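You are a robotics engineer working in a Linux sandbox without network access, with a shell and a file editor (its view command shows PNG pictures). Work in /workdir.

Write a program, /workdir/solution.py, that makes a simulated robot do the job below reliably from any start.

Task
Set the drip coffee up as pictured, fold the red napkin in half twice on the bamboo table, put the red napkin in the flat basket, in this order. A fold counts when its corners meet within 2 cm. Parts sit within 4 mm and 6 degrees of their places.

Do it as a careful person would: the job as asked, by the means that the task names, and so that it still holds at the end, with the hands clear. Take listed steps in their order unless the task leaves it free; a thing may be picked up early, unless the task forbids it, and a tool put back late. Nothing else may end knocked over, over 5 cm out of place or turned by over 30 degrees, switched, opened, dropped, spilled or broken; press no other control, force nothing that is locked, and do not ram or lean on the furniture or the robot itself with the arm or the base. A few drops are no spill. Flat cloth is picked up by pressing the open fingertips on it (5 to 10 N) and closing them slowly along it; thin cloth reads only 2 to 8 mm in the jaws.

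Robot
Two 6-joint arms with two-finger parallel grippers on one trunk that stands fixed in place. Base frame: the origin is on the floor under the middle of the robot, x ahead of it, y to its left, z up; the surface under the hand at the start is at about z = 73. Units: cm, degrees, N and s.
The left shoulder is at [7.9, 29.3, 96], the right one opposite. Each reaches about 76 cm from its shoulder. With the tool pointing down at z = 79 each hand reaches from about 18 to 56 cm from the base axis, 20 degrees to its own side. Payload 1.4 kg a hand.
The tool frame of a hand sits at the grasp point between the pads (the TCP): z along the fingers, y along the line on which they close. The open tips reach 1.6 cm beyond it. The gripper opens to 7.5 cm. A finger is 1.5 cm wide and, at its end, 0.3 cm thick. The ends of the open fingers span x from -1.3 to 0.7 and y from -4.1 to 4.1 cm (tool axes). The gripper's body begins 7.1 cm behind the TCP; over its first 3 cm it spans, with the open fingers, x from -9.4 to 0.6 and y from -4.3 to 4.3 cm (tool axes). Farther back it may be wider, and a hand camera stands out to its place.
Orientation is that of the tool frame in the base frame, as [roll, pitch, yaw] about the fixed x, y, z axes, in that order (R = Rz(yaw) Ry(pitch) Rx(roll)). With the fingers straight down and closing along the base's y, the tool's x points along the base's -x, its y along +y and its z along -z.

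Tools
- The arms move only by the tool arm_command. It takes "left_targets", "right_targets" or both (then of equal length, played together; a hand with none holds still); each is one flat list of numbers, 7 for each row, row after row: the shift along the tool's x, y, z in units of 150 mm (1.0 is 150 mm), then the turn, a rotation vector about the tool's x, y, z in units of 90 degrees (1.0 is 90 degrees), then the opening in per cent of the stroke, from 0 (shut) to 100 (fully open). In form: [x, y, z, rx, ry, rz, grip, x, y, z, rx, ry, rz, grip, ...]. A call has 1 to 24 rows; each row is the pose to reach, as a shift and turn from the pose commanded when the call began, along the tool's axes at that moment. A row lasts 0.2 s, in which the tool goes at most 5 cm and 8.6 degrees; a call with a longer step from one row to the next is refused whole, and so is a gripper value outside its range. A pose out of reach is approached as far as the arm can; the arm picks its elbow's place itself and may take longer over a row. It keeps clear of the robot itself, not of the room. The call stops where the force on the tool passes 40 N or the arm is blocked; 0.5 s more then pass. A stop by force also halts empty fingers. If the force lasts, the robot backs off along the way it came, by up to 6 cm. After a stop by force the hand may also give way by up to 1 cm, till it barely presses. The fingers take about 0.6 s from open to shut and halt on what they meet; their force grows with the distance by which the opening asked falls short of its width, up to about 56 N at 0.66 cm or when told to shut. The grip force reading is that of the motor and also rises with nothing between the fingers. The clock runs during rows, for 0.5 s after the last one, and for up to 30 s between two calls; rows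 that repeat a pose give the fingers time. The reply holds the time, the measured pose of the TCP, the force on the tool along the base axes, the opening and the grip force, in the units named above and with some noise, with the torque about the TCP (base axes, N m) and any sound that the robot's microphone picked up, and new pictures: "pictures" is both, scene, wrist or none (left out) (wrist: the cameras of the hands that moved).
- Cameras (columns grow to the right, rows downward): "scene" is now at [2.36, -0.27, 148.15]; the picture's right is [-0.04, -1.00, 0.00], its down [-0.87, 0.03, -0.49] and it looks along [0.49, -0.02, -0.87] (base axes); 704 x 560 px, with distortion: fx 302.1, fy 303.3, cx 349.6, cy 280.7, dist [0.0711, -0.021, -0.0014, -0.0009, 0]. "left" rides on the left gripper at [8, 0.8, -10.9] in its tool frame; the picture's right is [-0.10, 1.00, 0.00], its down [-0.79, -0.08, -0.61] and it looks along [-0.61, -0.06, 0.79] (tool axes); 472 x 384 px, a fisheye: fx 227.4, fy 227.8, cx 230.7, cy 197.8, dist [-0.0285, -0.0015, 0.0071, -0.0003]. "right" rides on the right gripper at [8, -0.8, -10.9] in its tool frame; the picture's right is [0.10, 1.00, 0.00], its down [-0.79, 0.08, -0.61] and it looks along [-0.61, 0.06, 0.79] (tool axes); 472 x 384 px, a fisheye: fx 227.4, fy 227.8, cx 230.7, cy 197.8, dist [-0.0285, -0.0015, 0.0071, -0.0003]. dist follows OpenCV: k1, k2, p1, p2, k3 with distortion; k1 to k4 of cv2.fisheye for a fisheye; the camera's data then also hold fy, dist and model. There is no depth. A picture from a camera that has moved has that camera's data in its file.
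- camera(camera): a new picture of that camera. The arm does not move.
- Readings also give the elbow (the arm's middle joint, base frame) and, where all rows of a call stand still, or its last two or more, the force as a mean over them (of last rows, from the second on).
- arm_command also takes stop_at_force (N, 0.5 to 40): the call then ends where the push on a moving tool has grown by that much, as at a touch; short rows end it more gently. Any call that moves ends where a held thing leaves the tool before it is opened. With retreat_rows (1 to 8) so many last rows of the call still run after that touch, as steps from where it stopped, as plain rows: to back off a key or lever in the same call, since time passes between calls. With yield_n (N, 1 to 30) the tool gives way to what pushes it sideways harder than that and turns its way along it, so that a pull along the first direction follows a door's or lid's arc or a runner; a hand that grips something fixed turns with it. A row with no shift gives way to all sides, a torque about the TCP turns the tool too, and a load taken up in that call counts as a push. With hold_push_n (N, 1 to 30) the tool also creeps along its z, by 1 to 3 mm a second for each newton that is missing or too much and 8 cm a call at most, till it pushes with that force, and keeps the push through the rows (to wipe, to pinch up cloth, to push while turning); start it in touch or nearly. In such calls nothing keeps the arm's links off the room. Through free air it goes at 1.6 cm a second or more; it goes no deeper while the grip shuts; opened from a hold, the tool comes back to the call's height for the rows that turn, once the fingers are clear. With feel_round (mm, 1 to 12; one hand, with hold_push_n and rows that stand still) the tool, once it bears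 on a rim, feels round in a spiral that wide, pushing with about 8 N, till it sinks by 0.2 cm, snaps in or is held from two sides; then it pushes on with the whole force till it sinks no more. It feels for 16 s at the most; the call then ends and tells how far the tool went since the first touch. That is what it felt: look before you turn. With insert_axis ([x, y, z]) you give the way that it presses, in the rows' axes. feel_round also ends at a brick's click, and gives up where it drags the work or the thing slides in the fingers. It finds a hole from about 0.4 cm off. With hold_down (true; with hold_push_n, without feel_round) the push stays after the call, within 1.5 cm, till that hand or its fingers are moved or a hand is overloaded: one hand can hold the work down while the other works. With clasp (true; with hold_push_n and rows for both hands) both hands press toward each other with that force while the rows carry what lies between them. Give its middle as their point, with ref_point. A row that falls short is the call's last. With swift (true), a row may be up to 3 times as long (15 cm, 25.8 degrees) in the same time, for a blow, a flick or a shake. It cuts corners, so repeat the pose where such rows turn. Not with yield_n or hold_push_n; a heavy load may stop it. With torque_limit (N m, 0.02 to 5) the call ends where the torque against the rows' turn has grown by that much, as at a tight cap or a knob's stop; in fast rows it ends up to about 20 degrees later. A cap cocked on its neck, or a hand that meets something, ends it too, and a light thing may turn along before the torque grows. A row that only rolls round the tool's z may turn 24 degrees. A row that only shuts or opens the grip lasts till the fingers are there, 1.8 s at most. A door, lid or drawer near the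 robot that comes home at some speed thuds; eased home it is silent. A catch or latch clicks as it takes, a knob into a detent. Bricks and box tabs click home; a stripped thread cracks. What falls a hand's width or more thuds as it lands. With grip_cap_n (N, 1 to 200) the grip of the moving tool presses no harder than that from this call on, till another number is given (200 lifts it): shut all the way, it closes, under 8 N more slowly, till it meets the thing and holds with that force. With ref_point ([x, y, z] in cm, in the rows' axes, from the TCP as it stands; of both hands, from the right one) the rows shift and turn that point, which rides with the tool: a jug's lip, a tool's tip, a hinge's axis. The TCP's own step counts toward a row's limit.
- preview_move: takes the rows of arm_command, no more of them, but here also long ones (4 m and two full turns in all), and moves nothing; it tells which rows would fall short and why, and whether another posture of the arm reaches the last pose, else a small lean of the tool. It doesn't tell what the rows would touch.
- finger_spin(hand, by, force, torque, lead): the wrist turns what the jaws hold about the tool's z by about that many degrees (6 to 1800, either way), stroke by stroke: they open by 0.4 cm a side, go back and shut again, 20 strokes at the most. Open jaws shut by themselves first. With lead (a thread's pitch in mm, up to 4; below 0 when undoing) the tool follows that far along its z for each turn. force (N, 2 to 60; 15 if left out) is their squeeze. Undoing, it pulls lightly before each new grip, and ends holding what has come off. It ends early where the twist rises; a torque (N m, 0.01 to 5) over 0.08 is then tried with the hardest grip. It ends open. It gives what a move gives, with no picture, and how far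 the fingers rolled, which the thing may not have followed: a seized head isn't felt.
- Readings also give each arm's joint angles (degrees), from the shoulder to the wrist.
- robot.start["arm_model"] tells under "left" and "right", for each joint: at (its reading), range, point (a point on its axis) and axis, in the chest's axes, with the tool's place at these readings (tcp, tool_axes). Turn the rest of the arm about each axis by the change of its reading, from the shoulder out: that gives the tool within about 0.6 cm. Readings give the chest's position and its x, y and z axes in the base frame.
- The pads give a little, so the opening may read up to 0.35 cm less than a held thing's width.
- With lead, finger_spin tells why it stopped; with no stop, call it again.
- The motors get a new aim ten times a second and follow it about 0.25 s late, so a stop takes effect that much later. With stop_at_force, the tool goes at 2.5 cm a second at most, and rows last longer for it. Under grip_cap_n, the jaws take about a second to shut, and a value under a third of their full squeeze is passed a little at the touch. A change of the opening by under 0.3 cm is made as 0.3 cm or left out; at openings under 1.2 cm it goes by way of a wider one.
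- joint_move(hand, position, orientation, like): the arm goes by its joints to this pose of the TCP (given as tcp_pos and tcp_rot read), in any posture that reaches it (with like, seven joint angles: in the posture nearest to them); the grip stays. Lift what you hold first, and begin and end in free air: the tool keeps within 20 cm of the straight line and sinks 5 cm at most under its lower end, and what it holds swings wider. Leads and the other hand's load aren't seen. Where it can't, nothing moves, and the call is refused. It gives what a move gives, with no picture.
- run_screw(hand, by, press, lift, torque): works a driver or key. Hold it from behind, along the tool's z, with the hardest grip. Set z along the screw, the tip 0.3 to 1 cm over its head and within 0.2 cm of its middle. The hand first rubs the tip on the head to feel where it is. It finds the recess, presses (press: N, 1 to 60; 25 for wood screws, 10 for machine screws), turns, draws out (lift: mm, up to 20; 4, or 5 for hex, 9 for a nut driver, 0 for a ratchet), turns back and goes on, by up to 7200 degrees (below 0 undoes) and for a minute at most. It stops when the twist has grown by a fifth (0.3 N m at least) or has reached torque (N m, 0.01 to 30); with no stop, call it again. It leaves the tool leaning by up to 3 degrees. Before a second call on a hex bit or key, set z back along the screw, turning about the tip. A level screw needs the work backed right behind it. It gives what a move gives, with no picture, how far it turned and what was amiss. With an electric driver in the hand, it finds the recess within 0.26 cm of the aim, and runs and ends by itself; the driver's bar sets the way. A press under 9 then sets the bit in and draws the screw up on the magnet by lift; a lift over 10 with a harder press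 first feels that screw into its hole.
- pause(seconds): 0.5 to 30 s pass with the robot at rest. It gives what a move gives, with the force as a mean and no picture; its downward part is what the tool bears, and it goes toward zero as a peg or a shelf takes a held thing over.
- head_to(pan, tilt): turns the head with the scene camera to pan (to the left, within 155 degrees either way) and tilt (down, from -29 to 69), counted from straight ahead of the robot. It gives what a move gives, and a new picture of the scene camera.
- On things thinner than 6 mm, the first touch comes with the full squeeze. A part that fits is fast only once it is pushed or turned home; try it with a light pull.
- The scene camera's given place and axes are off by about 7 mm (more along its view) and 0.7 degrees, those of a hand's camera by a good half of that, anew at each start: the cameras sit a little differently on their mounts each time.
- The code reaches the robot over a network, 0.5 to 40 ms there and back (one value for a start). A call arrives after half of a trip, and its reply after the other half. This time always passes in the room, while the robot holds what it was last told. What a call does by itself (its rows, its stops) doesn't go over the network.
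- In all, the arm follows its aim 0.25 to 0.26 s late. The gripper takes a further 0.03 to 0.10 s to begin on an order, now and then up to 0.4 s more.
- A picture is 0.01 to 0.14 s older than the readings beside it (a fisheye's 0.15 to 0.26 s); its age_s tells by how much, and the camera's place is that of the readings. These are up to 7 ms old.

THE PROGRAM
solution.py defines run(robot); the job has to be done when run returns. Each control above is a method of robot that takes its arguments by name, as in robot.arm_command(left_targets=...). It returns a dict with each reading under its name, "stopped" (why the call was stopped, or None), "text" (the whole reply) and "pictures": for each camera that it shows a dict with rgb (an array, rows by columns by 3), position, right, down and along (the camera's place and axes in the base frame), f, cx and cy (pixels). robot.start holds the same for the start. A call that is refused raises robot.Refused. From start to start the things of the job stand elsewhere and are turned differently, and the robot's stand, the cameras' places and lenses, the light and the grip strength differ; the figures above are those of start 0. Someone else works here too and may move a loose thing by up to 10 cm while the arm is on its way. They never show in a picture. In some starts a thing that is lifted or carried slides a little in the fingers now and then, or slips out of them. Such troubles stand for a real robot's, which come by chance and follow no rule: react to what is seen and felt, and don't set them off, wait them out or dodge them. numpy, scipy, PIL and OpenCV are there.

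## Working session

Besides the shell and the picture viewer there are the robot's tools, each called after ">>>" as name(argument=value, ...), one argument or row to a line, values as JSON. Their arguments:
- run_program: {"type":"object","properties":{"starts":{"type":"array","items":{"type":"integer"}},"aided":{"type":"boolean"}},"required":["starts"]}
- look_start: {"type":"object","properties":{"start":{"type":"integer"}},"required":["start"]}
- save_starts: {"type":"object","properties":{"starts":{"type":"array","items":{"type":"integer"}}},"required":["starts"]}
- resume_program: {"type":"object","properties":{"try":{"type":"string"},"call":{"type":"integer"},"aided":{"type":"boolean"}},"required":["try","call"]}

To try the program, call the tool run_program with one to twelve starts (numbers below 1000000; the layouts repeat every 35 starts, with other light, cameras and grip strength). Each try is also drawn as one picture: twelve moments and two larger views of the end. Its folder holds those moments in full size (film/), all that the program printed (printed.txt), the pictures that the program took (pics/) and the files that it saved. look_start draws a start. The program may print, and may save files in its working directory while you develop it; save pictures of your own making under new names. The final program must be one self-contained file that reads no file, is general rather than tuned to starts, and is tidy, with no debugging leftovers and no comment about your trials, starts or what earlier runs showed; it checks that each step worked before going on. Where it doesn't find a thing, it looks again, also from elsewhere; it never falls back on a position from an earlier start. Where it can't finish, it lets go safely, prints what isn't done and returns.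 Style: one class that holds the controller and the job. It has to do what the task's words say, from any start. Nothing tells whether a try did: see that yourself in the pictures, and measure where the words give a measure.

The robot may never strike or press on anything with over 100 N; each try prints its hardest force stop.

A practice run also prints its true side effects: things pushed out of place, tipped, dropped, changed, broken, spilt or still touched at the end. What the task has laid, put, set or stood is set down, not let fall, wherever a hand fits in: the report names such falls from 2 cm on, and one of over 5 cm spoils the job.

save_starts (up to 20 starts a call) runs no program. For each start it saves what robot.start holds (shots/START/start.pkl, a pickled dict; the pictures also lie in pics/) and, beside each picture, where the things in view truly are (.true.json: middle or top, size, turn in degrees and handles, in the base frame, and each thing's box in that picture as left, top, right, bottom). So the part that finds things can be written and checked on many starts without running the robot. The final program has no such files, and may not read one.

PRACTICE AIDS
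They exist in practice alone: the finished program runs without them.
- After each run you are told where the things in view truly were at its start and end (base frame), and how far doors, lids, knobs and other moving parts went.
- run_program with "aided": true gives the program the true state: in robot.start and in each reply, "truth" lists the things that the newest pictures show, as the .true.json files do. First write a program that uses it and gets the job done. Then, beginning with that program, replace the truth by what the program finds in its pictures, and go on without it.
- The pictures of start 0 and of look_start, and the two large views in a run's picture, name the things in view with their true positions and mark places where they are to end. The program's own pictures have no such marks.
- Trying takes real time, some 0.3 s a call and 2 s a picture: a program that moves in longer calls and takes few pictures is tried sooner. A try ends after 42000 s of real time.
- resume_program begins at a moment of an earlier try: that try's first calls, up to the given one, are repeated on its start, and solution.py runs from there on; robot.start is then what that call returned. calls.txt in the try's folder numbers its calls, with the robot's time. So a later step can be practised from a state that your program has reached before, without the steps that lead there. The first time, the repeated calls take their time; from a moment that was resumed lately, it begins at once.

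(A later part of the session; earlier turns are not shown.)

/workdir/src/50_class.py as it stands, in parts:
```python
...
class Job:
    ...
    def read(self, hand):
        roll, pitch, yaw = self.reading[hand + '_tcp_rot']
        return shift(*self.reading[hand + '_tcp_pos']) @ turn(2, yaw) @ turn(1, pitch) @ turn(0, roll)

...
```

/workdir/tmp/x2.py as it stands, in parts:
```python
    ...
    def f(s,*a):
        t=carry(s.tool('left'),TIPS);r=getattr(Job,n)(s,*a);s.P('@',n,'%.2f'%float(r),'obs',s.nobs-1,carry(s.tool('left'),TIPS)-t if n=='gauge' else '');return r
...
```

>>> run_program(
  starts=[1218,1190,1192,1196,1198,1200,1202,1204,1206,1209,1212,1215],
  aided=true,
)

```text
start 1218: the program ran to its end; ended at 711 s after 295 calls; force stops 0; side effects: none; picture: runs/052_start1218/film.png
truly, at the start (base frame, cm): coffee server middle [61.9, -2.4, 73.9], turned 81.0 degrees; small tumbler middle [48.8, 5.0, 76.9], turned 93.0 degrees; phin cup middle [36.3, -4.2, 76.0], turned -88.0 degrees; phin press middle [34.5, 7.1, 75.0], turned 144.0 degrees; phin lid middle [45.5, -3.6, 74.5], turned -92.0 degrees; milk pot middle [36.6, -14.9, 75.3], turned -60.0 degrees; small tea cup middle [44.9, -11.9, 75.1], turned -92.0 degrees; red napkin middle [53.8, 27.4, 73.0], its own corners [[38.4, 43.5, 73.1], [37.9, 13.2, 73.1], [68.2, 12.0, 73.1], [68.8, 42.3, 73.1]], 100% lying open; bamboo table top [65.0, 41.5, 73.0], turned -90.0 degrees; guest basket top [59.5, -27.6, 73.4], turned -82.0 degrees; flat basket middle [59.5, -27.6, 74.2], turned -82.0 degrees
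truly, at the end (base frame, cm): coffee server middle [58.9, -5.3, 73.9], turned 104.0 degrees; small tumbler middle [59.7, -9.0, 78.1], turned 72.0 degrees; phin cup middle [59.7, -9.0, 84.5], turned -107.0 degrees; phin lid middle [59.7, -9.0, 88.4], turned -104.0 degrees; milk pot middle [54.3, -1.5, 76.5], turned -42.0 degrees; small tea cup middle [61.1, 0.2, 76.3], turned -113.0 degrees; red napkin middle [60.5, -25.7, 74.4], its own corners [[47.2, -25.1, 76.8], [56.7, -27.4, 76.0], [57.1, -34.5, 73.5], [48.6, -25.2, 76.1]], 35% lying open; bamboo table top [65.0, 41.5, 73.0], turned -90.0 degrees; guest basket top [59.5, -27.6, 73.4], turned -82.0 degrees

start 1190: the program ran to its end; ended at 557 s after 240 calls; force stops 0; side effects: none; picture: runs/052_start1190/film.png
truly, at the start (base frame, cm): coffee server middle [54.8, -5.6, 73.9], turned -92.0 degrees; small tumbler middle [38.6, 1.0, 76.9], turned -78.0 degrees; phin cup middle [31.9, -9.8, 76.0], turned -90.0 degrees; phin press middle [29.8, 2.6, 75.0], turned -76.0 degrees; phin lid middle [42.6, -7.6, 74.5], turned -97.0 degrees; milk pot middle [32.0, -17.5, 75.3], turned -90.0 degrees; small tea cup middle [42.6, -16.1, 75.1], turned -94.0 degrees; red napkin middle [46.7, 19.9, 73.0], its own corners [[30.3, 34.8, 73.1], [31.8, 4.6, 73.1], [62.1, 5.6, 73.1], [60.6, 35.8, 73.1]], 100% lying open; bamboo table top [60.0, 36.5, 73.0], turned -90.0 degrees; guest basket top [43.6, -31.4, 73.4], turned -91.0 degrees; flat basket middle [43.6, -31.4, 74.2], turned -91.0 degrees; coffee leaflet middle [77.1, -5.3, 86.3], turned -90.0 degrees
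truly, at the end (base frame, cm): coffee server middle [54.9, -5.6, 73.9], turned -92.0 degrees; small tumbler middle [55.0, -1.8, 78.1], turned -91.0 degrees; phin cup middle [55.0, -1.7, 84.5], turned -121.0 degrees; phin lid middle [55.1, -1.7, 88.4], turned -100.0 degrees; milk pot middle [58.4, -10.4, 76.5], turned -97.0 degrees; small tea cup middle [51.1, -10.4, 76.3], turned -81.0 degrees; red napkin middle [43.6, -31.9, 73.8], its own corners [[36.4, -24.0, 73.5], [37.1, -24.3, 74.1], [37.4, -24.7, 74.3], [36.8, -24.5, 73.5]], 26% lying open; bamboo table top [60.0, 36.5, 73.0], turned -90.0 degrees; guest basket top [43.6, -31.4, 73.4], turned -91.0 degrees; flat basket middle [43.6, -31.4, 74.2], turned -91.0 degrees

start 1192: the program ran to its end; ended at 602 s after 253 calls; force stops 0; side effects: none; picture: runs/052_start1192/film.png
truly, at the start (base frame, cm): coffee server middle [61.3, -5.0, 73.9], turned -93.0 degrees; small tumbler middle [43.8, 0.7, 76.9], turned -10.0 degrees; phin cup middle [38.0, -8.7, 76.0], turned -90.0 degrees; phin press middle [35.6, 1.7, 75.0], turned 104.0 degrees; phin lid middle [46.1, -8.8, 74.5], turned -90.0 degrees; milk pot middle [36.4, -16.2, 75.3], turned -86.0 degrees; small tea cup middle [43.9, -16.3, 75.1], turned -89.0 degrees; red napkin middle [46.4, 21.7, 73.0], its own corners [[31.4, 38.1, 73.1], [30.1, 7.9, 73.1], [60.4, 6.0, 73.1], [61.7, 36.2, 73.1]], 100% lying open; bamboo table top [65.0, 36.5, 73.0], turned -90.0 degrees; guest basket top [45.3, -32.7, 73.4], turned -99.0 degrees; flat basket middle [45.3, -32.7, 74.2], turned -99.0 degrees
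truly, at the end (base frame, cm): coffee server middle [61.3, -5.0, 73.9], turned -93.0 degrees; small tumbler middle [61.6, -1.4, 78.1], turned -2.0 degrees; phin cup middle [61.6, -1.5, 84.5], turned -48.0 degrees; phin lid middle [61.7, -1.4, 88.4], turned -75.0 degrees; milk pot middle [64.6, -10.1, 76.5], turned -63.0 degrees; small tea cup middle [57.4, -9.6, 76.3], turned -77.0 degrees; red napkin middle [45.2, -33.1, 73.9], its own corners [[39.3, -24.6, 73.5], [38.6, -25.1, 74.1], [39.3, -25.3, 73.9], [38.7, -26.1, 73.5]], 26% lying open; bamboo table top [65.0, 36.5, 73.0], turned -90.0 degrees; guest basket top [45.3, -32.7, 73.4], turned -99.0 degrees; flat basket middle [45.3, -32.7, 74.2], turned -99.0 degrees

start 1196: the program ran to its end; ended at 573 s after 243 calls; force stops 0; side effects: none; picture: runs/052_start1196/film.png
truly, at the start (base frame, cm): coffee server middle [56.1, -22.8, 73.9], turned -94.0 degrees; small tumbler middle [38.5, -13.8, 76.9], turned -152.0 degrees; phin cup middle [31.0, -23.6, 76.0], turned -172.0 degrees; phin press middle [29.7, -13.2, 75.0], turned -174.0 degrees; phin lid middle [42.5, -23.5, 74.5], turned -86.0 degrees; milk pot middle [33.9, -31.6, 75.3], turned -95.0 degrees; small tea cup middle [42.5, -32.3, 75.1], turned -91.0 degrees; red napkin middle [45.2, 7.6, 73.0], its own corners [[29.3, 23.1, 73.1], [29.8, -7.2, 73.1], [60.2, -7.3, 73.1], [59.6, 23.0, 73.1]], 100% lying open; bamboo table top [60.0, 21.5, 73.0], turned -90.0 degrees; guest basket top [42.6, -47.4, 73.4], turned -85.0 degrees; flat basket middle [42.6, -47.4, 74.2], turned -85.0 degrees; coffee leaflet middle [75.3, -23.4, 86.3], turned -90.0 degrees
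truly, at the end (base frame, cm): coffee server middle [56.1, -22.8, 73.9], turned -94.0 degrees; small tumbler middle [56.6, -19.1, 78.1], turned -166.0 degrees; phin cup middle [56.6, -19.2, 84.5], turned 138.0 degrees; phin lid middle [56.6, -19.3, 88.4], turned -84.0 degrees; milk pot middle [59.3, -27.9, 76.5], turned 20.0 degrees; small tea cup middle [52.2, -27.3, 76.3], turned -54.0 degrees; red napkin middle [43.8, -47.2, 73.8], its own corners [[36.4, -39.7, 73.5], [37.3, -40.2, 74.8], [34.3, -44.0, 73.5], [36.2, -40.4, 73.5]], 28% lying open; bamboo table top [60.0, 21.5, 73.0], turned -90.0 degrees; guest basket top [42.6, -47.4, 73.4], turned -85.0 degrees; flat basket middle [42.6, -47.4, 74.2], turned -85.0 degrees; teal t-shirt middle [51.6, 50.5, 73.2], its own corners (two of the hem, then the upper outer ends) [[29.7, 32.3, 73.2], [27.3, 65.5, 73.2], [61.3, 76.5, 73.3], [64.8, 26.2, 73.3]], the middle of its top edge [71.8, 52.0, 73.2], 100% lying open

start 1198: the program ran to its end; ended at 672 s after 291 calls; force stops 0; side effects: none; picture: runs/052_start1198/film.png
truly, at the start (base frame, cm): coffee server middle [50.9, -15.8, 73.9], turned -81.0 degrees; small tumbler middle [37.6, -4.3, 76.9], turned -104.0 degrees; phin cup middle [27.2, -17.8, 76.0], turned -86.0 degrees; phin press middle [29.3, -6.8, 75.0], turned 15.0 degrees; phin lid middle [38.2, -12.6, 74.5], turned -86.0 degrees; milk pot middle [21.5, -28.7, 75.3], turned -62.0 degrees; small tea cup middle [36.0, -21.8, 75.1], turned -105.0 degrees; red napkin middle [42.7, 15.6, 73.0], its own corners [[26.1, 30.3, 73.1], [28.0, 0.1, 73.1], [58.4, 1.5, 73.1], [56.4, 31.7, 73.1]], 100% lying open; bamboo table top [55.0, 31.5, 73.0], turned -90.0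 degrees; guest basket top [37.7, -37.7, 73.4], turned -93.0 degrees; flat basket middle [37.7, -37.7, 74.2], turned -93.0 degrees
truly, at the end (base frame, cm): coffee server middle [50.9, -15.8, 73.9], turned -81.0 degrees; small tumbler middle [50.4, -12.2, 78.1], turned -120.0 degrees; phin cup middle [50.5, -12.2, 84.5], turned -129.0 degrees; phin lid middle [50.5, -12.2, 88.4], turned -78.0 degrees; milk pot middle [55.3, -19.9, 76.5], turned -105.0 degrees; small tea cup middle [48.2, -21.1, 76.3], turned -98.0 degrees; red napkin middle [36.9, -39.0, 73.9], its own corners [[28.7, -32.1, 73.5], [29.9, -32.1, 74.8], [29.1, -33.8, 74.5], [29.4, -32.2, 73.5]], 26% lying open; bamboo table top [55.0, 31.5, 73.0], turned -90.0 degrees; guest basket top [37.7, -37.7, 73.4], turned -93.0 degrees; flat basket middle [37.7, -37.7, 74.2], turned -93.0 degrees; teal t-shirt middle [46.6, 60.5, 73.2], its own corners (two of the hem, then the upper outer ends) [[24.7, 42.3, 73.2], [22.3, 75.5, 73.2], [56.3, 86.5, 73.3], [59.8, 36.2, 73.3]], the middle of its top edge [66.8, 62.0, 73.2], 100% lying open

start 1200: the program ran to its end; ended at 805 s after 356 calls; force stops 0; side effects: none; picture: runs/052_start1200/film.png
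truly, at the start (base frame, cm): coffee server middle [65.5, -5.9, 73.9], turned -104.0 degrees; small tumbler middle [48.7, 1.6, 76.9], turned -78.0 degrees; phin cup middle [37.9, -9.3, 76.0], turned -79.0 degrees; phin press middle [35.5, 0.6, 75.0], turned -106.0 degrees; phin lid middle [47.7, -9.4, 74.5], turned -79.0 degrees; milk pot middle [38.8, -17.6, 75.3], turned -77.0 degrees; small tea cup middle [47.5, -17.4, 75.1], turned -91.0 degrees; red napkin middle [48.2, 22.8, 73.0], its own corners [[32.7, 38.7, 73.1], [32.4, 8.4, 73.1], [62.8, 7.6, 73.1], [63.0, 37.8, 73.1]], 100% lying open; bamboo table top [65.0, 36.5, 73.0], turned -90.0 degrees; guest basket top [45.8, -32.6, 73.4], turned -92.0 degrees; flat basket middle [45.8, -32.6, 74.2], turned -92.0 degrees
truly, at the end (base frame, cm): coffee server middle [65.5, -5.9, 73.9], turned -104.0 degrees; small tumbler middle [66.4, -2.2, 78.1], turned -74.0 degrees; phin cup middle [66.4, -2.2, 84.5], turned -64.0 degrees; phin lid middle [66.5, -2.1, 88.4], turned -71.0 degrees; milk pot middle [67.9, -11.4, 76.5], turned -95.0 degrees; small tea cup middle [60.9, -9.7, 76.3], turned -167.0 degrees; red napkin middle [41.8, 21.0, 73.2], its own corners [[54.3, 32.3, 73.1], [28.2, 25.2, 71.4], [29.0, 23.9, 70.9], [55.6, 30.0, 73.1]], 50% lying open; bamboo table top [65.0, 36.5, 73.0], turned -90.0 degrees; guest basket top [45.8, -32.6, 73.4], turned -92.0 degrees; flat basket middle [45.8, -32.6, 74.2], turned -92.0 degrees

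start 1202: the program ran to its end; ended at 578 s after 251 calls; force stops 0; side effects: none; picture: runs/052_start1202/film.png
truly, at the start (base frame, cm): coffee server middle [61.4, -17.6, 73.9], turned -85.0 degrees; small tumbler middle [43.5, -9.9, 76.9], turned 165.0 degrees; phin cup middle [38.9, -18.8, 76.0], turned 0.0 degrees; phin press middle [32.5, -11.2, 75.0], turned -7.0 degrees; phin lid middle [47.8, -19.0, 74.5], turned -90.0 degrees; milk pot middle [34.2, -27.9, 75.3], turned 20.0 degrees; small tea cup middle [43.3, -27.2, 75.1], turned -78.0 degrees; red napkin middle [48.7, 11.4, 73.0], its own corners [[33.3, 27.4, 73.1], [32.8, -2.9, 73.1], [63.2, -3.9, 73.1], [63.6, 26.3, 73.1]], 100% lying open; bamboo table top [65.0, 26.5, 73.0], turned -90.0 degrees; guest basket top [46.0, -42.3, 73.4], turned -90.0 degrees; flat basket middle [46.0, -42.3, 74.2], turned -90.0 degrees
truly, at the end (base frame, cm): coffee server middle [61.4, -17.6, 73.9], turned -85.0 degrees; small tumbler middle [61.0, -13.9, 78.1], turned 152.0 degrees; phin cup middle [60.9, -13.9, 84.5], turned -1.0 degrees; phin lid middle [60.8, -14.0, 88.4], turned -88.0 degrees; milk pot middle [65.4, -22.1, 76.5], turned 133.0 degrees; small tea cup middle [58.2, -22.7, 76.3], turned -34.0 degrees; red napkin middle [45.8, -43.4, 73.9], its own corners [[37.9, -36.4, 73.6], [39.2, -37.0, 74.8], [38.3, -37.4, 74.2], [38.6, -36.5, 73.5]], 26% lying open; bamboo table top [65.0, 26.5, 73.0], turned -90.0 degrees; guest basket top [46.0, -42.3, 73.4], turned -90.0 degrees; flat basket middle [46.0, -42.3, 74.2], turned -90.0 degrees

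start 1204: the program ran to its end; ended at 646 s after 261 calls; force stops 0; side effects: none; picture: runs/052_start1204/film.png
truly, at the start (base frame, cm): coffee server middle [59.5, -14.0, 73.9], turned -90.0 degrees; small tumbler middle [47.9, -6.4, 76.9], turned 82.0 degrees; phin cup middle [37.0, -13.8, 76.0], turned -106.0 degrees; phin press middle [39.7, -3.8, 75.0], turned -106.0 degrees; phin lid middle [47.8, -14.0, 74.5], turned -90.0 degrees; milk pot middle [32.9, -24.3, 75.3], turned 123.0 degrees; small tea cup middle [48.2, -22.9, 75.1], turned -89.0 degrees; red napkin middle [51.4, 17.6, 73.0], its own corners [[36.3, 33.9, 73.1], [35.2, 3.6, 73.1], [65.6, 2.0, 73.1], [66.6, 32.2, 73.1]], 100% lying open; bamboo table top [65.0, 31.5, 73.0], turned -90.0 degrees; guest basket top [51.1, -37.7, 73.4], turned -93.0 degrees; flat basket middle [51.1, -37.7, 74.2], turned -93.0 degrees; coffee leaflet middle [78.0, -21.7, 86.3], turned -88.0 degrees
truly, at the end (base frame, cm): coffee server middle [59.5, -14.0, 73.9], turned -90.0 degrees; small tumbler middle [59.6, -10.4, 78.1], turned 71.0 degrees; phin cup middle [59.7, -10.3, 84.5], turned -111.0 degrees; phin lid middle [59.7, -10.4, 88.4], turned -92.0 degrees; milk pot middle [63.0, -18.9, 76.5], turned 131.0 degrees; small tea cup middle [56.0, -18.9, 76.3], turned -106.0 degrees; red napkin middle [50.5, -39.4, 73.9], its own corners [[44.0, -31.2, 73.5], [46.2, -31.3, 74.5], [44.0, -32.6, 74.2], [43.7, -31.4, 73.5]], 26% lying open; bamboo table top [65.0, 31.5, 73.0], turned -90.0 degrees; guest basket top [51.1, -37.7, 73.4], turned -93.0 degrees; flat basket middle [51.1, -37.7, 74.2], turned -93.0 degrees

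start 1206: the program ran to its end; ended at 524 s after 225 calls; force stops 0; side effects: none; picture: runs/052_start1206/film.png
truly, at the start (base frame, cm): coffee server middle [65.5, -25.1, 73.9], turned -95.0 degrees; small tumbler middle [51.8, -15.2, 76.9], turned -100.0 degrees; phin cup middle [40.6, -23.3, 76.0], turned -71.0 degrees; phin press middle [42.4, -13.0, 75.0], turned -108.0 degrees; phin lid middle [52.6, -23.5, 74.5], turned -93.0 degrees; milk pot middle [42.4, -32.9, 75.3], turned -93.0 degrees; small tea cup middle [50.4, -31.3, 75.1], turned -96.0 degrees; red napkin middle [55.5, 7.2, 73.0], its own corners [[40.9, 23.9, 73.1], [38.9, -6.2, 73.1], [69.1, -8.9, 73.1], [71.2, 21.3, 73.1]], 100% lying open; bamboo table top [70.0, 21.5, 73.0], turned -90.0 degrees; guest basket top [54.5, -48.0, 73.4], turned -83.0 degrees; flat basket middle [54.5, -48.0, 74.2], turned -83.0 degrees
truly, at the end (base frame, cm): coffee server middle [65.5, -25.1, 73.9], turned -95.0 degrees; small tumbler middle [65.9, -21.5, 78.1], turned -110.0 degrees; phin cup middle [65.9, -21.4, 84.5], turned -73.0 degrees; phin lid middle [65.8, -21.3, 88.4], turned -93.0 degrees; milk pot middle [68.6, -30.2, 76.5], turned -58.0 degrees; small tea cup middle [61.6, -29.6, 76.3], turned -64.0 degrees; red napkin middle [55.9, -48.9, 73.9], its own corners [[49.0, -41.8, 73.7], [47.5, -43.4, 73.9], [47.7, -43.1, 73.9], [48.3, -42.4, 73.5]], 26% lying open; bamboo table top [70.0, 21.5, 73.0], turned -90.0 degrees; guest basket top [54.5, -48.0, 73.4], turned -83.0 degrees; flat basket middle [54.5, -48.0, 74.2], turned -83.0 degrees

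start 1209: the program ran to its end; ended at 606 s after 254 calls; force stops 0; side effects: none; picture: runs/052_start1209/film.png
truly, at the start (base frame, cm): coffee server middle [62.2, -14.0, 73.9], turned -91.0 degrees; small tumbler middle [39.5, -4.5, 76.9], turned -81.0 degrees; phin cup middle [32.7, -13.3, 76.0], turned -90.0 degrees; phin press middle [32.1, -2.3, 75.0], turned -88.0 degrees; phin lid middle [41.9, -13.2, 74.5], turned -58.0 degrees; milk pot middle [31.1, -21.8, 75.3], turned 26.0 degrees; small tea cup middle [41.9, -22.9, 75.1], turned -97.0 degrees; red napkin middle [46.3, 16.5, 73.0], its own corners [[29.4, 30.9, 73.1], [31.9, 0.7, 73.1], [62.2, 2.7, 73.1], [59.7, 32.8, 73.1]], 100% lying open; bamboo table top [60.0, 31.5, 73.0], turned -90.0 degrees; guest basket top [41.0, -37.3, 73.4], turned -90.0 degrees; flat basket middle [41.0, -37.3, 74.2], turned -90.0 degrees
truly, at the end (base frame, cm): coffee server middle [62.2, -14.0, 73.9], turned -91.0 degrees; small tumbler middle [62.3, -10.2, 78.1], turned -98.0 degrees; phin cup middle [62.3, -10.1, 84.5], turned -138.0 degrees; phin lid middle [62.2, -10.1, 88.4], turned -65.0 degrees; milk pot middle [65.8, -18.9, 76.5], turned -2.0 degrees; small tea cup middle [58.6, -18.8, 76.3], turned -126.0 degrees; red napkin middle [41.4, -37.0, 73.9], its own corners [[35.3, -29.3, 73.5], [35.9, -29.0, 74.3], [34.4, -30.9, 73.7], [35.2, -29.9, 73.5]], 28% lying open; bamboo table top [60.0, 31.5, 73.0], turned -90.0 degrees; guest basket top [41.0, -37.3, 73.4], turned -90.0 degrees; flat basket middle [41.0, -37.3, 74.2], turned -90.0 degrees; teal t-shirt middle [51.6, 60.5, 73.2], its own corners (two of the hem, then the upper outer ends) [[29.7, 42.3, 73.2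], [27.3, 75.5, 73.2], [61.3, 86.5, 73.3], [64.8, 36.2, 73.3]], the middle of its top edge [71.8, 62.0, 73.2], 100% lying open

start 1212: the program ran to its end; ended at 598 s after 256 calls; force stops 0; side effects: none; picture: runs/052_start1212/film.png
truly, at the start (base frame, cm): coffee server middle [64.7, -8.4, 73.9], turned -95.0 degrees; small tumbler middle [49.0, -0.7, 76.9], turned -92.0 degrees; phin cup middle [42.0, -8.9, 76.0], turned -92.0 degrees; phin press middle [39.4, -0.3, 75.0], turned -89.0 degrees; phin lid middle [52.8, -9.0, 74.5], turned -90.0 degrees; milk pot middle [44.6, -17.4, 75.3], turned 103.0 degrees; small tea cup middle [51.6, -16.6, 75.1], turned -86.0 degrees; red napkin middle [58.0, 21.3, 73.0], its own corners [[44.0, 38.5, 73.1], [40.9, 8.4, 73.1], [71.1, 4.8, 73.1], [74.1, 34.9, 73.1]], 100% lying open; bamboo table top [70.0, 36.5, 73.0], turned -90.0 degrees; guest basket top [53.6, -33.2, 73.4], turned -92.0 degrees; flat basket middle [53.6, -33.2, 74.2], turned -92.0 degrees
truly, at the end (base frame, cm): coffee server middle [64.7, -8.4, 73.9], turned -95.0 degrees; small tumbler middle [65.0, -4.7, 78.1], turned -85.0 degrees; phin cup middle [65.0, -4.7, 84.5], turned -90.0 degrees; phin lid middle [65.0, -4.6, 88.4], turned -81.0 degrees; milk pot middle [67.8, -13.5, 76.5], turned 120.0 degrees; small tea cup middle [60.7, -12.9, 76.3], turned -75.0 degrees; red napkin middle [53.3, -35.0, 73.9], its own corners [[45.3, -28.6, 73.5], [45.8, -27.8, 73.5], [46.0, -28.6, 73.7], [46.0, -29.0, 73.5]], 26% lying open; bamboo table top [70.0, 36.5, 73.0], turned -90.0 degrees; guest basket top [53.6, -33.2, 73.4], turned -92.0 degrees; flat basket middle [53.6, -33.2, 74.2], turned -92.0 degrees

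start 1215: the program ran to its end; ended at 548 s after 237 calls; force stops 0; side effects: none; picture: runs/052_start1215/film.png
truly, at the start (base frame, cm): coffee server middle [64.9, -10.9, 73.9], turned -93.0 degrees; small tumbler middle [46.8, -3.9, 76.9], turned -72.0 degrees; phin cup middle [41.0, -13.7, 76.0], turned -92.0 degrees; phin press middle [38.5, -5.6, 75.0], turned -14.0 degrees; phin lid middle [52.1, -13.8, 74.5], turned -84.0 degrees; milk pot middle [42.8, -22.0, 75.3], turned -106.0 degrees; small tea cup middle [53.1, -21.4, 75.1], turned -86.0 degrees; red napkin middle [57.5, 17.2, 73.0], its own corners [[42.1, 33.2, 73.1], [41.6, 2.9, 73.1], [72.0, 1.9, 73.1], [72.4, 32.1, 73.1]], 100% lying open; bamboo table top [70.0, 31.5, 73.0], turned -90.0 degrees; guest basket top [52.3, -37.7, 73.4], turned -83.0 degrees; flat basket middle [52.3, -37.7, 74.2], turned -83.0 degrees
truly, at the end (base frame, cm): coffee server middle [64.9, -10.9, 73.9], turned -93.0 degrees; small tumbler middle [65.2, -7.3, 78.1], turned -84.0 degrees; phin cup middle [65.1, -7.4, 84.5], turned -141.0 degrees; phin lid middle [65.1, -7.4, 88.4], turned -72.0 degrees; milk pot middle [68.3, -15.9, 76.5], turned -76.0 degrees; small tea cup middle [61.0, -15.5, 76.3], turned -67.0 degrees; red napkin middle [53.1, -39.3, 74.0], its own corners [[44.6, -32.7, 73.5], [45.5, -33.7, 75.4], [46.4, -33.9, 74.7], [46.0, -32.6, 73.5]], 25% lying open; bamboo table top [70.0, 31.5, 73.0], turned -90.0 degrees; guest basket top [52.3, -37.7, 73.4], turned -83.0 degrees; flat basket middle [52.3, -37.7, 74.2], turned -83.0 degrees
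```

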